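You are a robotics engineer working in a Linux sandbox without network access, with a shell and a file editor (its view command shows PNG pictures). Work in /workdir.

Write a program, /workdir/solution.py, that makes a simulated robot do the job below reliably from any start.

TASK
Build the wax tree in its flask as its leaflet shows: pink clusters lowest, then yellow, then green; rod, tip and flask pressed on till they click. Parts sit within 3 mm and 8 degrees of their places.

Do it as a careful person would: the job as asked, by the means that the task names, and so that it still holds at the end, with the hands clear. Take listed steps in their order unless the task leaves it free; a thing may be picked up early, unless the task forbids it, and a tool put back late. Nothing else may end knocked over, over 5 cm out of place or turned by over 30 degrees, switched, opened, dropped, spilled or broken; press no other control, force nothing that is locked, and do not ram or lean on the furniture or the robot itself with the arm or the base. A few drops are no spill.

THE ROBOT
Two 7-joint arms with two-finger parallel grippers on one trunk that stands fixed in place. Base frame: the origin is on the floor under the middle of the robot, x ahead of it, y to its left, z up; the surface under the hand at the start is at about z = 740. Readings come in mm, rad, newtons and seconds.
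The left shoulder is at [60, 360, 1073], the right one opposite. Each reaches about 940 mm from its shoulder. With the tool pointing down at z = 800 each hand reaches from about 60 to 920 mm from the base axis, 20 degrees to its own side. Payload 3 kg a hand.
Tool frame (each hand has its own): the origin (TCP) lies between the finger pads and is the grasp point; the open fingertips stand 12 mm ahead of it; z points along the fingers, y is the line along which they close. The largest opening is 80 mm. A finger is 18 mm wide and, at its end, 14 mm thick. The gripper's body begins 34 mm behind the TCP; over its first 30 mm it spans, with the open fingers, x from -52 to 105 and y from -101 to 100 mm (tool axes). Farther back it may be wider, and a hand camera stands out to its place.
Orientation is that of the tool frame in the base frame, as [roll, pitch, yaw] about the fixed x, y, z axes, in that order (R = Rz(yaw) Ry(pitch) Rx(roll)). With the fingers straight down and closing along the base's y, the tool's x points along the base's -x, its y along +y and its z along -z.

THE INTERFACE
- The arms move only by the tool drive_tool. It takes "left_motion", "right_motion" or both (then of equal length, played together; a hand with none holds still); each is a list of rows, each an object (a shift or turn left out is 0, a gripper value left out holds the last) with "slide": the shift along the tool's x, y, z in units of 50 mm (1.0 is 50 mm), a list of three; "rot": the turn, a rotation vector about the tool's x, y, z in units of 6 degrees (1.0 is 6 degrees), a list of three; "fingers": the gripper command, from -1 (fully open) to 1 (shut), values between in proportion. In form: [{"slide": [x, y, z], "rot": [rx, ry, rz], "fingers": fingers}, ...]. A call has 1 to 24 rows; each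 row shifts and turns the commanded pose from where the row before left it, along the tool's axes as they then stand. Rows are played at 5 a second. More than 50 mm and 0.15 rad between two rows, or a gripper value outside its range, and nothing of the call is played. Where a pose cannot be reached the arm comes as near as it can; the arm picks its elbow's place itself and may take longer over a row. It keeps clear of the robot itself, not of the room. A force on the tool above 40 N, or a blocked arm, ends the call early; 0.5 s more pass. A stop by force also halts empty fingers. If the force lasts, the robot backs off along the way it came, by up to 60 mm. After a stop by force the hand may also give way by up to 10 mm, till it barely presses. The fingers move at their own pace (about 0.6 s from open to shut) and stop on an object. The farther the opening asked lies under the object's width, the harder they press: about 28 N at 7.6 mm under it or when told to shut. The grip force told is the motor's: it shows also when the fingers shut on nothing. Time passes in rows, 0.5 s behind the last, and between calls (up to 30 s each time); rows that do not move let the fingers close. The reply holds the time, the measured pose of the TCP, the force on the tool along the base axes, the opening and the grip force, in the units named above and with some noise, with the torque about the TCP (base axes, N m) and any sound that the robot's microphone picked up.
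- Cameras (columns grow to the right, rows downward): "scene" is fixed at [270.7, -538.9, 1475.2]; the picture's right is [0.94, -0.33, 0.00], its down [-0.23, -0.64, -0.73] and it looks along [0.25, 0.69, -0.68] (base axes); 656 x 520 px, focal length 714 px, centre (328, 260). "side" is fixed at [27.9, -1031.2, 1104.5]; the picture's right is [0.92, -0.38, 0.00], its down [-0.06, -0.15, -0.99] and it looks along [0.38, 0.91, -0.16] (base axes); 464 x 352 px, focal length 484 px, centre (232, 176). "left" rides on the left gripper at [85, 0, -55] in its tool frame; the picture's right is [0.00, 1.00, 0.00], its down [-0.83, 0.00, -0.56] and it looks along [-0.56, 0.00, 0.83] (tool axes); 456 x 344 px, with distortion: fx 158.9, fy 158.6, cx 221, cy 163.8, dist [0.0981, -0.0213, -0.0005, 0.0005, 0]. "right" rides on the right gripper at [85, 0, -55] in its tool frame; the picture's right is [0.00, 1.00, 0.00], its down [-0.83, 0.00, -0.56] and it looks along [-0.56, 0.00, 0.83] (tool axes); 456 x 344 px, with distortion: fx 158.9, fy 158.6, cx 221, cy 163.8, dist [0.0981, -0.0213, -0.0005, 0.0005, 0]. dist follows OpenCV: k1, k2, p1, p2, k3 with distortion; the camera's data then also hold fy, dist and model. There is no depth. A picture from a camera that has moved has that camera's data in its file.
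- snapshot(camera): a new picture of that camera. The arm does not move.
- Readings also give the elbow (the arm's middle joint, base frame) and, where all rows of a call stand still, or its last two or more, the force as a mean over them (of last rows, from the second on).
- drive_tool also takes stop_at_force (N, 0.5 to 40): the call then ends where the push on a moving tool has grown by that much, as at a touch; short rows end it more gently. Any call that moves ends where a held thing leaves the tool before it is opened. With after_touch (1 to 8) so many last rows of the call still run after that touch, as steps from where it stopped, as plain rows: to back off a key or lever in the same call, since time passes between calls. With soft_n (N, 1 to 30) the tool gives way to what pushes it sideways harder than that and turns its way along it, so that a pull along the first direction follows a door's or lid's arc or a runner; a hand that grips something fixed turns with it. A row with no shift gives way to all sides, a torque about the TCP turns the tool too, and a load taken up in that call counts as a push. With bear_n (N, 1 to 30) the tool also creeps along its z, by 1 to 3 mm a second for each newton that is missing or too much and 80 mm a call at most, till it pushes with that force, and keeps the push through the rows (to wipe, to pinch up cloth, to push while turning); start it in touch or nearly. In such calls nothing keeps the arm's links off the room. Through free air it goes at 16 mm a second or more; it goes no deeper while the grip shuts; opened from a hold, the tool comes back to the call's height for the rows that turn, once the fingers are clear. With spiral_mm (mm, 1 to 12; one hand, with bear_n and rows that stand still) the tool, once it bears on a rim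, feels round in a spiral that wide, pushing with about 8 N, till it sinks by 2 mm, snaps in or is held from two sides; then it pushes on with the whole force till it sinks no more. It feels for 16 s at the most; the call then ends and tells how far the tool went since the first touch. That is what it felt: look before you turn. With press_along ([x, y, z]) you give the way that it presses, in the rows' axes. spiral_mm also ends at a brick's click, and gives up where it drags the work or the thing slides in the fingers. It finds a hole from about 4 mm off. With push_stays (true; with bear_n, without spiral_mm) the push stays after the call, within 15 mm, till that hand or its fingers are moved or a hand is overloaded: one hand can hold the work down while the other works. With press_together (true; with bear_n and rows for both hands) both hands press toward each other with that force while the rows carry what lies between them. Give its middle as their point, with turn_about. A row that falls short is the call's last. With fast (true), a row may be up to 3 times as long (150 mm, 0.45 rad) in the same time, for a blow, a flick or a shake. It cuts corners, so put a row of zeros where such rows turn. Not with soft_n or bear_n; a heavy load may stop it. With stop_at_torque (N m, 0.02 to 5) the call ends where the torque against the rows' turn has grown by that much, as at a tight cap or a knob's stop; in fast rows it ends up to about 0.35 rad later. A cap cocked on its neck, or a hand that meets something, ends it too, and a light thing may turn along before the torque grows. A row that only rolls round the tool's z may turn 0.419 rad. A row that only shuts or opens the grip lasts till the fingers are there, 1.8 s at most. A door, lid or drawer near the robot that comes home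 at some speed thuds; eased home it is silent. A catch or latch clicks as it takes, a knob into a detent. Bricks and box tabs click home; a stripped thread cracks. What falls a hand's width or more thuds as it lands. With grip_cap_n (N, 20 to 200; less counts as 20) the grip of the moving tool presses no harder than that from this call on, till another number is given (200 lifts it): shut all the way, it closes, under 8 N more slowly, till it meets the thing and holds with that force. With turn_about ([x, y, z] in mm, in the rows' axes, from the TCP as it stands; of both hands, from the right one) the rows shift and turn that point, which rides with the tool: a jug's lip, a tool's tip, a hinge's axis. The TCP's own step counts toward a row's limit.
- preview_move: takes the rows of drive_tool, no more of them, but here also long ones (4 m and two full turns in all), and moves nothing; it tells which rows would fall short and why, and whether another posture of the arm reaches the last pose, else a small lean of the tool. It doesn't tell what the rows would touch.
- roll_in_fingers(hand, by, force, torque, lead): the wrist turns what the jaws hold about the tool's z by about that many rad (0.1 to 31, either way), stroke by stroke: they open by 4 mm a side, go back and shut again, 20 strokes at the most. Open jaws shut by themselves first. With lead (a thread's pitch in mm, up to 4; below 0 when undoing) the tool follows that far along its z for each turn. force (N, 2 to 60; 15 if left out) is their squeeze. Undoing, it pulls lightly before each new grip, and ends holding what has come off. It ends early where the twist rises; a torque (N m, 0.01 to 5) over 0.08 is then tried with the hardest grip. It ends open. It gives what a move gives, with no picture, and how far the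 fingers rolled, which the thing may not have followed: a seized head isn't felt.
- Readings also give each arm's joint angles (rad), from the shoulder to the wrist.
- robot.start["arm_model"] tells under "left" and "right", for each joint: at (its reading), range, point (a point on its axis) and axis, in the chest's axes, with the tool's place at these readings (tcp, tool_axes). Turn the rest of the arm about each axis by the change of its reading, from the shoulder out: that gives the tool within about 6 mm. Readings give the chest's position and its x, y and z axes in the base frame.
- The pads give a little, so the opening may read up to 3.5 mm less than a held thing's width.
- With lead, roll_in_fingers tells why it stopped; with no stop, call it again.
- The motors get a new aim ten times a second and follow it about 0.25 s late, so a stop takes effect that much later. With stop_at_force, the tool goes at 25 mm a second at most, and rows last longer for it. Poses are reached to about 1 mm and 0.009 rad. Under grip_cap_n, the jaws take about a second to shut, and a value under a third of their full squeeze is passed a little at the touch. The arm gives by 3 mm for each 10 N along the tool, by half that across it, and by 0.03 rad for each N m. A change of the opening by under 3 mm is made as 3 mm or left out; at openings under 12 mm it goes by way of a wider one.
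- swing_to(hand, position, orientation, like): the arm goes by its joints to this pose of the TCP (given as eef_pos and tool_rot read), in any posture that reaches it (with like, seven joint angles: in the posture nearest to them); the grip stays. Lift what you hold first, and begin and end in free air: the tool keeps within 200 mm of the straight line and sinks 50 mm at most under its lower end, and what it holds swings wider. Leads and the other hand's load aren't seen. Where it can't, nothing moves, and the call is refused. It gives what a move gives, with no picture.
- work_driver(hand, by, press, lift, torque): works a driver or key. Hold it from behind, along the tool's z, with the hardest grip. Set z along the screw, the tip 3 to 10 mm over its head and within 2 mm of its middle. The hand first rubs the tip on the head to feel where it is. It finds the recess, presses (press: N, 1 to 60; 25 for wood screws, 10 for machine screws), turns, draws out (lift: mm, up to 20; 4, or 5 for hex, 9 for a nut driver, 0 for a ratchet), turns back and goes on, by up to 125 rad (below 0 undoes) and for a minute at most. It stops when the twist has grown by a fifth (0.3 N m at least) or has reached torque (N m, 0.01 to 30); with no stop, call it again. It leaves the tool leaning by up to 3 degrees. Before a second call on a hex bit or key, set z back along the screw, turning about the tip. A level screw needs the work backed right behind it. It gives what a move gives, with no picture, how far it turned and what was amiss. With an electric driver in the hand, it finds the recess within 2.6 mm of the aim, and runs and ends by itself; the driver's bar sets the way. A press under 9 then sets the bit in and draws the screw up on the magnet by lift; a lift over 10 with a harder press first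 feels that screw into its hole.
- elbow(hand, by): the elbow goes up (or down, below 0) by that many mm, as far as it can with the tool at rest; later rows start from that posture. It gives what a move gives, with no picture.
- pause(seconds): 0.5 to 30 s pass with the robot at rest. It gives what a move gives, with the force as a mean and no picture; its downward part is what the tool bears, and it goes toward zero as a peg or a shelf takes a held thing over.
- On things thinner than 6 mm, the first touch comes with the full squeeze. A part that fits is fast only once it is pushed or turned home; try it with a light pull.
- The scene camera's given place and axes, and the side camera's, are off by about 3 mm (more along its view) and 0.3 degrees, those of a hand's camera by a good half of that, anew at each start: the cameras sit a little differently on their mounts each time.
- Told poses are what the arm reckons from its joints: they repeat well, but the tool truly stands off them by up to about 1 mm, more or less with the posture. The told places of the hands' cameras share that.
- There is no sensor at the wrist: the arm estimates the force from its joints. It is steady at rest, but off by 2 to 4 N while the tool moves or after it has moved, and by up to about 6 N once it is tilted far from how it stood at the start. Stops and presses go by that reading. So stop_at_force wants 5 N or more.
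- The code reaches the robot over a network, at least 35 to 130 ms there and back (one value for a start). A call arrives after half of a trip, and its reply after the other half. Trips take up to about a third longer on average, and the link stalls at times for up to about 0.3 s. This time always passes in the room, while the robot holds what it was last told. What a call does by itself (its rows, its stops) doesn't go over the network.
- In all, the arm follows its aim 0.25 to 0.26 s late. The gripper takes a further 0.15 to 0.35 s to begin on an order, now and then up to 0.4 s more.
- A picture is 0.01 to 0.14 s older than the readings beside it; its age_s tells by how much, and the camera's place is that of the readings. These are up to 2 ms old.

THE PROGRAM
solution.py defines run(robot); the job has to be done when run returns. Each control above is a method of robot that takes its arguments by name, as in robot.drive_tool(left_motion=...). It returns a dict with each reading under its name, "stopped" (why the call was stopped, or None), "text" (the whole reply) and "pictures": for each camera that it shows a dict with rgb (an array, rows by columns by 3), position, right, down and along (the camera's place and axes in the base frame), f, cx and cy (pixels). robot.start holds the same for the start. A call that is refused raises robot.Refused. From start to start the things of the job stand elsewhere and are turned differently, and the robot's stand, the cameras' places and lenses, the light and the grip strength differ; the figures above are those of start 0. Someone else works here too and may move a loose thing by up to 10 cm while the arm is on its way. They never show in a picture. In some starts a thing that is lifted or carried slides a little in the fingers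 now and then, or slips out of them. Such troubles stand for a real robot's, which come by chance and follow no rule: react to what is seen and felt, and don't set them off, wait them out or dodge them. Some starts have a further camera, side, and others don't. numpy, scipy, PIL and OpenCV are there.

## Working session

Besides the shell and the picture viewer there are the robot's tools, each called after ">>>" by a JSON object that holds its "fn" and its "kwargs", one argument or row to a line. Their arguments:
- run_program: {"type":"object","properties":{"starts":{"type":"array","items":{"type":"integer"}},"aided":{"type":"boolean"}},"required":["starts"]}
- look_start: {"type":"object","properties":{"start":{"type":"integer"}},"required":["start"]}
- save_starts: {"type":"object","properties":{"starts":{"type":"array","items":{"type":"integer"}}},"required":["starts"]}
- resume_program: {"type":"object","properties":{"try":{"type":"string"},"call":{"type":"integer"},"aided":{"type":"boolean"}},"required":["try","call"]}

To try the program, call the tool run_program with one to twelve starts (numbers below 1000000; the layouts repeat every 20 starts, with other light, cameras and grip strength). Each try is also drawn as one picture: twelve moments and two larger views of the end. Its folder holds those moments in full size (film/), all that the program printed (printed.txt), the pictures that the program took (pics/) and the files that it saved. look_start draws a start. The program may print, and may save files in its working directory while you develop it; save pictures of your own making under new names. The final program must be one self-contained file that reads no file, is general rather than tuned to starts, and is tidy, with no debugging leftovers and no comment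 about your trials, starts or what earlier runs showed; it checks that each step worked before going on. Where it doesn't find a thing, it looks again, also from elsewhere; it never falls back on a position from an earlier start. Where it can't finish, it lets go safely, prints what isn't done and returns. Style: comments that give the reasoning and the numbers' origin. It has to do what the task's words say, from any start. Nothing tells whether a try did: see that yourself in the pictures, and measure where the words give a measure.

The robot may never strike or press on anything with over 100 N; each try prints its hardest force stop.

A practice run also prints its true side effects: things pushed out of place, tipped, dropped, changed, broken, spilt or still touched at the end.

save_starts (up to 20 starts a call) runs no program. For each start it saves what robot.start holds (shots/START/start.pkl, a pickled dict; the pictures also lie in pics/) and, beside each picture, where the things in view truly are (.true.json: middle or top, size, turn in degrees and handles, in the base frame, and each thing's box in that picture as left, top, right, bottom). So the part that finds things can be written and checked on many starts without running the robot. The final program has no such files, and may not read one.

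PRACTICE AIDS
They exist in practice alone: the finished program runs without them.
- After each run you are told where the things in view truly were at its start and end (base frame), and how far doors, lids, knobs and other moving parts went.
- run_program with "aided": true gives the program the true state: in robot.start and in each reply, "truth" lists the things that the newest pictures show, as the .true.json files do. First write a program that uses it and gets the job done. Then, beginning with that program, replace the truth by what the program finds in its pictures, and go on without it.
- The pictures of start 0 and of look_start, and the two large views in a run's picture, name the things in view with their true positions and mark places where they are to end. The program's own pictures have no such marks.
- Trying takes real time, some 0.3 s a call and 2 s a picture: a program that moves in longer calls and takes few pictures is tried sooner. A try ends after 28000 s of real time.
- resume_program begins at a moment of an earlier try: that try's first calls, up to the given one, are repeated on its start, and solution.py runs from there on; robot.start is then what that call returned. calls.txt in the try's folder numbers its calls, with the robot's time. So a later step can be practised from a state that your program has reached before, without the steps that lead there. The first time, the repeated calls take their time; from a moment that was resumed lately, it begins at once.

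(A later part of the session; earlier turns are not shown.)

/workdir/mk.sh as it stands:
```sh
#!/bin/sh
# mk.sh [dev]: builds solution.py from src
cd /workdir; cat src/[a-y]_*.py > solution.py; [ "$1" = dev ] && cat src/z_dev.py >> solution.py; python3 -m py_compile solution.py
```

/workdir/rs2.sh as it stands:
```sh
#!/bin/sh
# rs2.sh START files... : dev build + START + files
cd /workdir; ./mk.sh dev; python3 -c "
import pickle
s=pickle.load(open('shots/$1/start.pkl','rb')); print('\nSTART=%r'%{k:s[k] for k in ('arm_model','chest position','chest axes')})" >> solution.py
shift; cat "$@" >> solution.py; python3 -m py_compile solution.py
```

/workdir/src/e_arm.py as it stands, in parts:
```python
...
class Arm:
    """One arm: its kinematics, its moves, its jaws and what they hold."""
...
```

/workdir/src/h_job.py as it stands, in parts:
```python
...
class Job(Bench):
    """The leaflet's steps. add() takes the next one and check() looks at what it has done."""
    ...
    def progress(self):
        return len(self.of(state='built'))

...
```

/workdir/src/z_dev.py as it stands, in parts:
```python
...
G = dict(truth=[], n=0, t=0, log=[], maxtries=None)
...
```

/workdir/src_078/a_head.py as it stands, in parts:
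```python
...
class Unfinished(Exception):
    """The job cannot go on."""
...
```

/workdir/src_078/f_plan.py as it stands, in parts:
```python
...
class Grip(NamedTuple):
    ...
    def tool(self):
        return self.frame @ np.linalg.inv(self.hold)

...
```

>>> {"fn": "run_program", "kwargs": {
  "starts": [1047,76,219],
  "aided": true
}}

```text
start 1047: the program ran to its end; ended at 1190 s after 752 calls; force stops 0; side effects: none; picture: runs/082_start1047/film.png
truly, at the start (base frame, mm): sprue base middle [435.0, 115.0, 748.0], turned -3.0 degrees; bead cluster middle [583.0, -112.0, 746.0], turned 25.0 degrees; bead cluster middle [445.0, 214.0, 746.0], turned -102.0 degrees; disc cluster middle [699.0, 73.0, 746.0], turned -14.0 degrees; disc cluster middle [445.0, -133.0, 746.0], turned 164.0 degrees; earring cluster middle [487.0, 313.0, 746.0], turned -110.0 degrees; earring cluster middle [604.0, 186.0, 746.0], turned -62.0 degrees; earring cluster middle [696.0, 194.0, 746.0], turned -171.0 degrees; earring cluster middle [506.0, 199.0, 746.0], turned -96.0 degrees; flask sleeve middle [403.0, 4.0, 757.0], turned 17.0 degrees; sprue rod middle [655.0, 20.0, 805.0], turned -90.0 degrees; wax tip middle [631.0, 68.0, 747.0], turned -11.0 degrees; casting flask middle [536.0, 68.0, 770.0], turned 81.0 degrees; hatch panel middle [640.0, -263.0, 786.0], turned 180.0 degrees; barrel panel middle [640.0, -305.0, 786.0], turned 0.0 degrees; barrel panel middle [640.0, -343.0, 786.0], turned 0.0 degrees
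truly, at the end (base frame, mm): sprue base middle [629.0, 330.0, 748.0], turned -2.0 degrees; bead cluster middle [629.0, 331.0, 766.0], turned -1.0 degrees; disc cluster middle [629.0, 331.0, 798.0], turned -90.0 degrees; disc cluster middle [629.0, 331.0, 787.0], turned 180.0 degrees; earring cluster middle [629.0, 331.0, 843.0], turned -90.0 degrees; earring cluster middle [629.0, 331.0, 832.0], turned 179.0 degrees; flask sleeve middle [628.0, 330.0, 877.0], turned 16.0 degrees; sprue rod middle [629.0, 330.0, 802.0], turned -90.0 degrees; wax tip middle [629.0, 330.0, 857.0], turned -11.0 degrees; casting flask middle [629.0, 330.0, 809.0], turned 70.0 degrees; wax tree leaflet middle [887.0, 185.0, 873.0], turned -97.0 degrees; bearing bush middle [408.0, -425.0, 748.0], turned -90.0 degrees; contact ring middle [465.0, -454.0, 746.0], turned -90.0 degrees; shaft spacer middle [475.0, -398.0, 751.0], turned -90.0 degrees
Step 11 (tip): stopped in row 4 (left hand): the held thing left the tool; the commanded pose is now the measured one.
spiral at 691 [629.7, 331.6, 856.7] 
ends 718 [0. 0. 1.] 0.963 0.888
The tree stands in its flask.
yaws [0, 0, 1, 1, 1, 2, 0, 1] tilts [0, 0, 0, 0, 0, 0, 0, 0]
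rod z746 t0 d0 tip z849 t0 d0 flask z746 t180 d0 sleeve z860 t0 d1
[752 1190s] cpu 24

start 76: the program ran to its end; ended at 1232 s after 830 calls; force stops 0; side effects: none; picture: runs/082_start76/film.png
truly, at the start (base frame, mm): sprue base middle [390.0, 143.0, 748.0], turned -13.0 degrees; bead cluster middle [754.0, 185.0, 746.0], turned 39.0 degrees; bead cluster middle [693.0, 352.0, 746.0], turned -30.0 degrees; disc cluster middle [526.0, 318.0, 746.0], turned 42.0 degrees; disc cluster middle [577.0, 111.0, 746.0], turned 162.0 degrees; earring cluster middle [490.0, 164.0, 746.0], turned -90.0 degrees; earring cluster middle [581.0, 222.0, 746.0], turned -73.0 degrees; earring cluster middle [500.0, 15.0, 746.0], turned -160.0 degrees; earring cluster middle [591.0, 39.0, 746.0], turned -9.0 degrees; flask sleeve middle [590.0, -47.0, 757.0], turned 167.0 degrees; sprue rod middle [655.0, 20.0, 805.0], turned -90.0 degrees; wax tip middle [655.0, -69.0, 747.0], turned 95.0 degrees; casting flask middle [740.0, -135.0, 770.0], turned 65.0 degrees; end plate middle [508.0, -280.0, 753.0], turned -90.0 degrees; hatch panel middle [640.0, -263.0, 786.0], turned 180.0 degrees; barrel panel middle [640.0, -305.0, 786.0], turned 0.0 degrees
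truly, at the end (base frame, mm): sprue base middle [391.0, 144.0, 748.0], turned -13.0 degrees; bead cluster middle [391.0, 144.0, 776.0], turned 89.0 degrees; bead cluster middle [391.0, 144.0, 766.0], turned -1.0 degrees; disc cluster middle [391.0, 144.0, 798.0], turned 89.0 degrees; disc cluster middle [391.0, 144.0, 787.0], turned 179.0 degrees; earring cluster middle [390.0, 144.0, 821.0], turned 91.0 degrees; earring cluster middle [390.0, 144.0, 810.0], turned 0.0 degrees; earring cluster middle [390.0, 144.0, 832.0], turned -179.0 degrees; earring cluster middle [390.0, 144.0, 843.0], turned -90.0 degrees; flask sleeve middle [391.0, 144.0, 877.0], turned 167.0 degrees; sprue rod middle [391.0, 144.0, 802.0], turned -91.0 degrees; wax tip middle [391.0, 144.0, 857.0], turned 94.0 degrees; casting flask middle [391.0, 144.0, 809.0], turned -132.0 degrees; bearing bush middle [408.0, -425.0, 748.0], turned -90.0 degrees; contact ring middle [465.0, -454.0, 746.0], turned -90.0 degrees; shaft spacer middle [475.0, -398.0, 751.0], turned -90.0 degrees
Step 5 (yellow): the yellow is not where it should be.
spiral at 765 [391.6, 144.0, 856.6]  it sank and bears again, or is held from
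ends 792 [0. 0. 1.] 0.933 0.865
The tree stands in its flask.
yaws [0, 0, 0, 0, 1, 2, 2, 1] tilts [0, 0, 0, 0, 0, 0, 0, 0]
rod z746 t0 d0 tip z850 t0 d0 flask z746 t180 d0 sleeve z860 t0 d0
[830 1232s] cpu 23

start 219: the program ran to its end; ended at 1113 s after 729 calls; force stops 0; side effects: none; picture: runs/082_start219/film.png
truly, at the start (base frame, mm): sprue base middle [643.0, 397.0, 748.0], turned 40.0 degrees; bead cluster middle [655.0, -15.0, 746.0], turned -7.0 degrees; bead cluster middle [764.0, 363.0, 746.0], turned 84.0 degrees; disc cluster middle [529.0, 375.0, 746.0], turned 83.0 degrees; disc cluster middle [774.0, 120.0, 746.0], turned -144.0 degrees; earring cluster middle [572.0, 197.0, 746.0], turned 36.0 degrees; earring cluster middle [552.0, 106.0, 746.0], turned -119.0 degrees; earring cluster middle [497.0, 208.0, 746.0], turned -173.0 degrees; earring cluster middle [651.0, 206.0, 746.0], turned -160.0 degrees; flask sleeve middle [616.0, -112.0, 757.0], turned 78.0 degrees; sprue rod middle [755.0, 20.0, 805.0], turned -90.0 degrees; wax tip middle [640.0, 95.0, 747.0], turned 78.0 degrees; casting flask middle [782.0, -113.0, 770.0], turned -19.0 degrees; end plate middle [608.0, -280.0, 753.0], turned -90.0 degrees
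truly, at the end (base frame, mm): sprue base middle [652.0, 332.0, 748.0], turned 43.0 degrees; bead cluster middle [652.0, 332.0, 766.0], turned 3.0 degrees; bead cluster middle [652.0, 332.0, 776.0], turned -87.0 degrees; disc cluster middle [652.0, 332.0, 798.0], turned 93.0 degrees; disc cluster middle [652.0, 332.0, 787.0], turned -177.0 degrees; earring cluster middle [652.0, 332.0, 821.0], turned 95.0 degrees; earring cluster middle [652.0, 332.0, 810.0], turned -177.0 degrees; earring cluster middle [652.0, 332.0, 832.0], turned -176.0 degrees; earring cluster middle [652.0, 332.0, 843.0], turned 92.0 degrees; flask sleeve middle [652.0, 332.0, 877.0], turned 77.0 degrees; sprue rod middle [652.0, 332.0, 802.0], turned -87.0 degrees; wax tip middle [652.0, 332.0, 857.0], turned 82.0 degrees; casting flask middle [652.0, 332.0, 809.0], turned 45.0 degrees; wax tree leaflet middle [998.0, 123.0, 873.0], turned -94.0 degrees; bearing bush middle [508.0, -425.0, 748.0], turned -90.0 degrees
spiral at 667 [652.6, 332.1, 855.8] 
ends 694 [0. 0. 1.] 0.954 0.890
The tree stands in its flask.
yaws [0, 0, 0, 0, 0, 2, 1, -1] tilts [0, 0, 0, 0, 0, 0, 0, 0]
rod z746 t0 d0 tip z849 t0 d0 flask z746 t180 d0 sleeve z860 t0 d0
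[729 1113s] cpu 17
```

```bash
cd /workdir && grep -h PUSH runs/082_*/log.txt; sed -n 98,110p runs/078_start1047/calls.txt | cut -c1-140; cat > e14.py <<'E'

G['tail'] = 30
_add = Job.add
def add(self):
    if self.progress() >= 3: raise Unfinished('test over')
    _add(self)
Job.add = add
_ph2 = Arm.push_home
def push_home(self, most):
    z = self.tool[2, 3]; r = _ph2(self, most); print('push', r, self.tool[:3, 3], 'from', round(z, 1)); return r
Arm.push_home = push_home
E
./rs2.sh 1047 e14.py
```

```text
[87 142s] PUSH True calls 2 [631.  329.9 829.6]
[640 1009s] PUSH True calls 1 [629.9 329.7 864.2]
[694 1106s] PUSH True calls 3 [630.  331.1 854.8]
[85 135s] PUSH True calls 2 [650.3 331.2 830. ]
[548 818s] PUSH True calls 1 [649.4 331.3 863.5]
[670 1030s] PUSH True calls 3 [652.8 332.2 854.6]
[65 105s] PUSH True calls 2 [390.6 143.1 830.1]
[661 984s] PUSH True calls 1 [391.1 143.5 865.6]
[768 1149s] PUSH True calls 3 [391.6 143.3 855.1]
98 149.6 s drive_tool
99 149.7 s snapshot
100 151.8 s swing_to
101 153.5 s drive_tool
102 153.6 s snapshot
103 159.5 s swing_to
104 160.5 s drive_tool
105 160.6 s snapshot
106 163.5 s swing_to
107 164.5 s drive_tool
108 164.6 s snapshot
109 167.5 s swing_to
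110 168.5 s drive_tool
```

>>> {"fn": "resume_program", "kwargs": {
  "try": "078_start1047",
  "call": 99,
  "aided": true
}}

```text
start 1047: the program ran to its end; ended at 575 s after 289 calls; force stops 0; side effects: none; picture: runs/083_start1047/film.png
truly, at the start (base frame, mm): sprue base middle [435.0, 115.0, 748.0], turned -3.0 degrees; bead cluster middle [583.0, -112.0, 746.0], turned 25.0 degrees; bead cluster middle [445.0, 214.0, 746.0], turned -102.0 degrees; disc cluster middle [699.0, 73.0, 746.0], turned -14.0 degrees; disc cluster middle [445.0, -133.0, 746.0], turned 164.0 degrees; earring cluster middle [487.0, 313.0, 746.0], turned -110.0 degrees; earring cluster middle [604.0, 186.0, 746.0], turned -62.0 degrees; earring cluster middle [696.0, 194.0, 746.0], turned -171.0 degrees; earring cluster middle [506.0, 199.0, 746.0], turned -96.0 degrees; flask sleeve middle [403.0, 4.0, 757.0], turned 17.0 degrees; sprue rod middle [655.0, 20.0, 805.0], turned -90.0 degrees; wax tip middle [631.0, 68.0, 747.0], turned -11.0 degrees; casting flask middle [536.0, 68.0, 770.0], turned 81.0 degrees; hatch panel middle [640.0, -263.0, 786.0], turned 180.0 degrees; barrel panel middle [640.0, -305.0, 786.0], turned 0.0 degrees; barrel panel middle [640.0, -343.0, 786.0], turned 0.0 degrees
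truly, at the end (base frame, mm): sprue base middle [629.0, 326.0, 748.0], turned -1.0 degrees; bead cluster middle [583.0, -112.0, 746.0], turned 25.0 degrees; bead cluster middle [629.0, 327.0, 766.0], turned 180.0 degrees; disc cluster middle [699.0, 73.0, 746.0], turned -14.0 degrees; disc cluster middle [445.0, -133.0, 746.0], turned 164.0 degrees; earring cluster middle [604.0, 186.0, 746.0], turned -62.0 degrees; earring cluster middle [696.0, 194.0, 746.0], turned -171.0 degrees; earring cluster middle [506.0, 199.0, 746.0], turned -96.0 degrees; flask sleeve middle [403.0, 4.0, 757.0], turned 17.0 degrees; sprue rod middle [629.0, 326.0, 802.0], turned -136.0 degrees; wax tip middle [631.0, 68.0, 747.0], turned -11.0 degrees; casting flask middle [536.0, 68.0, 770.0], turned 81.0 degrees; wax tree leaflet middle [887.0, 185.0, 873.0], turned -97.0 degrees; bearing bush middle [408.0, -425.0, 748.0], turned -90.0 degrees; contact ring middle [465.0, -454.0, 746.0], turned -90.0 degrees; shaft spacer middle [475.0, -398.0, 751.0], turned -90.0 degrees
Step 2 (rod): the rod has shifted in the fingers.
Step 2 (rod): the rod has shifted in the fingers.
Step 2 (rod): the rod has shifted in the fingers.
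Step 2 (rod): the rod has shifted in the fingers.
push False [631.9 326.9 838.8] from 839.0
push False [634.4 327.7 838.8] from 838.8
push True [629.4 326.9 828.7] from 837.5
Not done: pink, yellow, yellow, green, green, green, green, tip, flask, sleeve; test over.
yaws [0] tilts [0]
rod z746 t0 d0
[289 575s] cpu 35
```

```bash
cd /workdir && grep -v "   slide" runs/083_start1047/log.txt | cut -c1-170 | head -70
```

```text
[27 185s] SURVEY 13 missing [] left 530.0 ceil 923.0 923.0
[39 216s]   meas base built xyz ov 0.98 d [-0.6 -0.4  0.2] rot [0. 0. 0.] err 0.9 0.2 0.2 yaw 0.0 tilt 0
[39 216s] PICK left rod [643.1 329.5 808.8] cost 2 w 10.0 z [-0.3, -0.03, -0.95]
[43 221s]   meas rod loose xy ov 0.79 d [-0.8  1.   0. ] rot [0. 0. 0.] err -0.7 0.5 2.1 yaw 0.0 tilt 15
[48 230s]   meas rod loose xyz ov 0.85 d [ 0.5 -0.6  0.9] rot [0. 0. 0.] err -0.2 -0.1 3.0 yaw 0.0 tilt 15
[51 235s]   holds 10.0 29.8 True
[56 241s]   INHAND rod [-1.3 -1.  -1.1] tilt 2 10.0 30.1
[56 241s]   meas rod loose xy ov 0.98 d [ 4.  -0.8  0. ] rot [0. 0. 0.] err 2.7 0.3 -0.6 yaw 0.0 tilt 2
Step 2 (rod): the rod has shifted in the fingers.
[59 244s]   INHAND rod [-0.8 -0.1 -1. ] tilt 18 10.0 29.6
[62 248s]   INHAND rod [-1.2 -0.1 -1.2] tilt 18 10.0 30.1
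[65 251s]   INHAND rod [-0.7 -0.8 -0.9] tilt 18 10.0 29.6
[68 254s]   INHAND rod [-0.5 -0.4 -0.5] tilt 8 10.0 30.1
[71 258s]   INHAND rod [-0.6 -0.5 -1.5] tilt 8 10.0 30.0
[74 262s]   INHAND rod [-1.7 -1.6 -1.4] tilt 8 10.0 30.5
[77 269s]   INHAND rod [-0.3 -0.  -1.8] tilt 2 10.0 29.8
[80 273s]   INHAND rod [-1.2 -0.4 -1.6] tilt 2 10.0 30.4
[83 277s]   INHAND rod [-0.8 -0.1 -1.5] tilt 2 10.0 29.9
[83 277s] SURVEY 13 missing [] left 530.0 ceil 876.0 911.0
[87 286s]   INHAND rod [-0.7 -0.1 -1.6] tilt 2 10.0 30.1
[91 291s]   INHAND rod [-1.7 -0.5 -1.8] tilt 2 10.0 29.9
[91 291s]   meas base built xyz ov 0.99 d [ 0.1 -2.6 -2.2] rot [0. 0. 0.] err 1.0 -0.4 -2.2 yaw 0.0 tilt 0
[94 293s]   INHAND rod [-0.4 -0.6 -1.3] tilt 2 10.0 30.1
[94 293s]   meas rod loose xy ov 0.96 d [ 2.9 -3.8  0. ] rot [0. 0. 0.] err 3.0 -3.1 -0.8 yaw 0.0 tilt 2
Step 2 (rod): the rod has shifted in the fingers.
[97 296s]   INHAND rod [-1.2 -0.1 -1.5] tilt 18 10.0 30.2
[100 300s]   INHAND rod [-0.6 -0.7 -1.6] tilt 18 10.0 30.0
[103 303s]   INHAND rod [-0.4 -0.5 -1. ] tilt 18 10.0 30.1
[106 306s]   INHAND rod [-0.7 -0.2 -1.2] tilt 8 10.0 30.0
[109 309s]   INHAND rod [-0.8 -0.4 -1.1] tilt 8 10.0 30.0
[112 312s]   INHAND rod [-0.8 -0.9 -1.1] tilt 8 10.0 29.8
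[115 317s]   INHAND rod [-1.  -0.5 -1.8] tilt 2 10.0 29.6
[118 321s]   INHAND rod [-1.6 -1.1 -1.3] tilt 2 10.0 29.6
[121 325s]   INHAND rod [-1.4 -0.5 -1.6] tilt 2 10.0 29.9
[121 325s] SURVEY 13 missing [] left 530.0 ceil 876.0 887.0
[125 335s]   INHAND rod [-0.6 -0.5 -1.5] tilt 2 10.0 30.0
[129 340s]   INHAND rod [-1.3  0.1 -1.6] tilt 2 10.0 29.8
[129 340s]   meas base built xyz ov 0.99 d [-0.2  0.3 -1.1] rot [0. 0. 0.] err 0.8 -0.1 -1.1 yaw 0.0 tilt 0
[132 342s]   INHAND rod [-1.1 -0.4 -1.1] tilt 2 10.0 30.1
[132 342s]   meas rod loose xy ov 0.96 d [ 3.2 -4.   0. ] rot [0. 0. 0.] err 2.7 -3.0 -0.6 yaw 0.0 tilt 2
Step 2 (rod): the rod has shifted in the fingers.
[135 345s]   INHAND rod [-1.3 -0.7 -1.4] tilt 18 10.0 29.9
[138 348s]   INHAND rod [-0.6 -0.1 -1.2] tilt 18 10.0 29.6
[141 352s]   INHAND rod [-1.1 -0.4 -1.6] tilt 18 10.0 30.1
[144 355s]   INHAND rod [-1.  -0.5 -1.6] tilt 8 10.0 29.6
[147 358s]   INHAND rod [-1.  -0.9 -1.5] tilt 8 10.0 30.3
[150 360s]   INHAND rod [-1.1 -1.  -1.2] tilt 8 10.0 30.2
[153 367s]   INHAND rod [-0.5 -0.1 -1.6] tilt 2 10.0 30.5
[156 371s]   INHAND rod [-0.7 -1.2 -1.5] tilt 2 10.0 30.2
[159 375s]   INHAND rod [-2.2 -0.3 -1.6] tilt 2 10.0 30.0
[159 375s] SURVEY 13 missing [] left 530.0 ceil 876.0 881.0
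[163 384s]   INHAND rod [-0.4 -0.8 -1.5] tilt 2 10.0 30.4
[167 389s]   INHAND rod [-1.2 -1.  -0.9] tilt 2 10.0 29.9
[167 389s]   meas base built xyz ov 0.99 d [-0.1  0.  -1.4] rot [0. 0. 0.] err 0.8 -0.0 -1.4 yaw 0.0 tilt 0
[170 391s]   INHAND rod [-2.1 -0.4 -1. ] tilt 2 10.0 30.5
[170 391s]   meas rod loose xy ov 0.96 d [ 3.6 -3.9  0. ] rot [0. 0. 0.] err 2.4 -2.1 -1.5 yaw 0.0 tilt 2
Step 2 (rod): the rod has shifted in the fingers.
[173 394s]   INHAND rod [-1.5 -0.3 -1.2] tilt 18 10.0 29.5
[176 396s]   INHAND rod [-1.2 -0.1 -1.5] tilt 18 10.0 29.9
[179 400s]   INHAND rod [-0.4  0.1 -1.3] tilt 18 10.0 29.4
[182 404s]   INHAND rod [-0.3 -0.2 -1.6] tilt 8 10.0 30.0
[185 408s]   INHAND rod [-1.  -0.1 -1. ] tilt 8 10.0 29.9
[188 411s]   INHAND rod [-1.1 -0.5 -1.4] tilt 8 10.0 30.0
[191 416s]   INHAND rod [-0.  -0.1 -0.9] tilt 2 10.0 30.2
[194 420s]   INHAND rod [-1.  -0.7 -1.4] tilt 2 10.0 30.1
[197 424s]   INHAND rod [-1.4 -0.7 -0.9] tilt 2 10.0 30.1
[197 424s] SURVEY 13 missing [] left 530.0 ceil 876.0 887.0
[201 434s]   INHAND rod [-0.4 -0.3 -1.6] tilt 2 10.0 30.2
[205 439s]   INHAND rod [-1.5 -0.6 -1.3] tilt 2 9.7 29.8
[205 439s]   meas base built xyz ov 0.99 d [ 0.1 -0.1 -1.6] rot [0. 0. 0.] err 0.9 -0.2 -1.6 yaw 0.0 tilt 0
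```

```bash
cd /workdir && grep -v "   slide" runs/083_start1047/log.txt | cut -c1-170 | sed -n 71,100p; grep -h "meas base built xy " runs/082_*/log.txt | cut -c1-120 | awk 'NR%1==0' | head -40
```

```text
[208 441s]   INHAND rod [-1.4 -1.  -1.8] tilt 2 9.7 30.3
[208 441s]   meas rod loose xy ov 0.97 d [ 3.5 -4.3  0. ] rot [0. 0. 0.] err 3.3 -2.6 -1.3 yaw 0.0 tilt 2
[208 441s]   meas base built xy ov 0.98 d [-0.2 -0.1  0. ] rot [0. 0. 0.] err 0.7 -0.2 0.0 yaw 0.0 tilt 0
[211 451s] STOP drive_tool row 9 (left hand): changed by as much as was asked [630.6, 327.4, 839.0] [1.5, 1.2, 0.6] 
[214 456s] PUSH False calls 3 [631.9 326.9 838.8]
push False [631.9 326.9 838.8] from 839.0
[219 463s] STOP drive_tool row 8 (left hand): changed by as much as was asked [631.8, 328.0, 838.8] [1.3, 0.0, 1.7] 
[222 469s] PUSH False calls 3 [634.4 327.7 838.8]
push False [634.4 327.7 838.8] from 838.8
[227 476s] STOP drive_tool row 10 (left hand): changed by as much as was asked [628.6, 327.9, 837.5] [2.1, -1.1, 1.0] 
[229 480s] heard: snap
[229 480s] PUSH True calls 2 [629.4 326.9 828.7]
push True [629.4 326.9 828.7] from 837.5
[229 480s] RELEASE rod built tcp [629.4 326.9 828.7] grip 9.7 30.1
[244 501s]   meas rod loose xyz ov 0.97 d [ 1.1 -1.   0.1] rot [0. 0. 0.] err -0.0 0.8 0.1 yaw 0.0 tilt 0
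[244 501s] PICK left pink [445.7 214.  745.7] cost 0 w 46.2 z [0.0, 0.0, -1.0]
[248 506s]   meas pink loose xyw ov 0.90 d [ 0.2 -0.3  0. ] rot [0.  0.  0.1] err 0.9 -0.3 0.0 yaw -0.2 tilt 0
[253 521s]   meas pink loose xywz ov 0.93 d [-0.4  0.7 -0.2] rot [ 0.  0. -0.] err 0.5 0.3 -0.2 yaw -0.2 tilt 0
[257 526s]   holds 45.6 1.9 True
[262 538s]   INHAND pink [ 0.7 -0.1  0.7] tilt 0 45.6 2.0
[262 538s]   meas pink loose xy ov 0.94 d [ 0.1 -0.7  0. ] rot [0. 0. 0.] err -0.0 -0.0 0.0 yaw 0.4 tilt 0
[262 538s]   meas base built xy ov 0.98 d [0.5 0.3 0. ] rot [0. 0. 0.] err 0.4 1.1 0.0 yaw 0.0 tilt 0
[267 544s]   INHAND pink [ 0.9 -0.   0.9] tilt 0 45.6 2.0
[267 544s]   meas pink loose xy ov 0.93 d [ 0.  -0.5  0. ] rot [0. 0. 0.] err -0.0 0.4 0.2 yaw 0.2 tilt 0
[268 547s] RELEASE pink built tcp [629.1 327.4 827.1] grip 45.6 1.8
[282 565s]   meas rod loose xyz ov 0.98 d [-0.1  0.   0.1] rot [0. 0. 0.] err -0.1 0.8 0.2 yaw 0.0 tilt 0
[288 574s] TURNS True [0.] err [0.] match 0.93 far 0.72 without 0.00 shift [0.5 0. ]
Not done: pink, yellow, yellow, green, green, green, green, tip, flask, sleeve; test over.
yaws [0] tilts [0]
rod z746 t0 d0
[80 126s]   meas base built xy ov 0.99 d [-0.1 -0.   0. ] rot [0. 0. 0.] err 0.6 0.1 0.0 yaw 0.0 tilt 0
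[122 206s]   meas base built xy ov 0.98 d [0.5 0.4 0. ] rot [0. 0. 0.] err 0.6 0.5 0.0 yaw 0.0 tilt 0
[170 284s]   meas base built xy ov 0.98 d [1.1 0.1 0. ] rot [0. 0. 0.] err 0.9 0.0 0.0 yaw 0.0 tilt 0
[218 356s]   meas base built xy ov 0.97 d [ 0.5 -0.5  0. ] rot [0. 0. 0.] err 0.4 -0.7 0.0 yaw 0.0 tilt 0
[286 452s]   meas base built xy ov 0.98 d [ 0.3 -0.9  0. ] rot [0. 0. 0.] err 0.4 -0.9 0.0 yaw 0.0 tilt 0
[328 525s]   meas base built xy ov 0.98 d [0.6 0.7 0. ] rot [0. 0. 0.] err 0.7 0.6 0.0 yaw 0.0 tilt 0
[373 592s]   meas base built xy ov 0.98 d [0.9 0.1 0. ] rot [0. 0. 0.] err 1.1 -0.0 0.0 yaw 0.0 tilt 0
[418 670s]   meas base built xy ov 0.98 d [ 0.4 -0.2  0. ] rot [0. 0. 0.] err 0.6 -0.1 0.0 yaw 0.0 tilt 0
[462 735s]   meas base built xy ov 0.98 d [0.9 0.4 0. ] rot [0. 0. 0.] err 1.0 0.3 0.0 yaw 0.0 tilt 0
[635 1000s]   meas base built xy ov 0.98 d [0.8 0.6 0. ] rot [0. 0. 0.] err 0.9 0.5 0.0 yaw 0.0 tilt 0
[78 120s]   meas base built xy ov 0.97 d [ 0.5 -0.3  0. ] rot [0. 0. 0.] err -0.2 0.5 0.0 yaw 0.0 tilt 0
[118 185s]   meas base built xy ov 0.97 d [ 0.4 -0.8  0. ] rot [0. 0. 0.] err -0.6 0.8 0.0 yaw 0.0 tilt 0
[161 254s]   meas base built xy ov 0.95 d [0.1 0.3 0. ] rot [0. 0. 0.] err -0.3 1.6 0.0 yaw 0.0 tilt 0
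[204 315s]   meas base built xy ov 0.95 d [ 0.2 -0.8  0. ] rot [0. 0. 0.] err -0.9 0.6 0.0 yaw 0.0 tilt 0
[281 425s]   meas base built xy ov 0.95 d [0.5 0.  0. ] rot [0. 0. 0.] err -0.1 1.4 0.0 yaw 0.0 tilt 0
[326 499s]   meas base built xy ov 0.96 d [0.1 0.8 0. ] rot [0. 0. 0.] err -1.1 2.0 0.0 yaw 0.0 tilt 0
[402 608s]   meas base built xy ov 0.95 d [ 0.9 -0.1  0. ] rot [0. 0. 0.] err -0.2 1.3 0.0 yaw 0.0 tilt 0
[445 669s]   meas base built xy ov 0.96 d [ 0.8 -0.9  0. ] rot [0. 0. 0.] err -0.6 0.2 0.0 yaw 0.0 tilt 0
[489 730s]   meas base built xy ov 0.95 d [ 0.7 -0.6  0. ] rot [0. 0. 0.] err 0.2 1.0 0.0 yaw 0.0 tilt 0
[542 808s]   meas base built xy ov 0.94 d [ 0.9 -0.3  0. ] rot [0. 0. 0.] err -0.4 1.1 0.0 yaw 0.0 tilt 0
[58 90s]   meas base built xy ov 0.99 d [-0.3  0.1  0. ] rot [0. 0. 0.] err -0.0 1.0 0.0 yaw 0.0 tilt 0
[102 162s]   meas base built xy ov 0.98 d [0.5 0.2 0. ] rot [0. 0. 0.] err 0.5 0.8 0.0 yaw 0.0 tilt 0
[147 230s]   meas base built xy ov 0.98 d [0.2 0.7 0. ] rot [0. 0. 0.] err 0.3 1.0 0.0 yaw 0.0 tilt 0
[243 373s]   meas base built xy ov 0.98 d [0.3 0.1 0. ] rot [0. 0. 0.] err 0.4 0.5 0.0 yaw 0.0 tilt 0
[289 437s]   meas base built xy ov 0.98 d [ 0.6 -0.1  0. ] rot [0. 0. 0.] err 0.8 0.6 0.0 yaw 0.0 tilt 0
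[330 496s]   meas base built xy ov 0.97 d [-0.2  0.   0. ] rot [0. 0. 0.] err 0.1 0.6 0.0 yaw 0.0 tilt 0
[409 612s]   meas base built xy ov 0.99 d [0.6 0.3 0. ] rot [0. 0. 0.] err 0.8 0.7 0.0 yaw 0.0 tilt 0
[451 672s]   meas base built xy ov 0.98 d [ 0.3 -0.2  0. ] rot [0. 0. 0.] err 0.6 0.4 0.0 yaw 0.0 tilt 0
[609 904s]   meas base built xy ov 0.99 d [0.2 0.2 0. ] rot [0. 0. 0.] err 0.5 0.8 0.0 yaw 0.0 tilt 0
[656 976s]   meas base built xy ov 0.98 d [0.5 0.1 0. ] rot [0. 0. 0.] err 0.8 0.5 0.0 yaw 0.0 tilt 0
```

```bash
cd /workdir && ./mk.sh && awk 'length>108' solution.py | head; python3 -m pyflakes solution.py 2>&1 | head; wc solution.py; cp solution.py solution_084.py; cp -r src src_084
```

```text
python3.13: No module named pyflakes
 1753 11397 89321 solution.py
```

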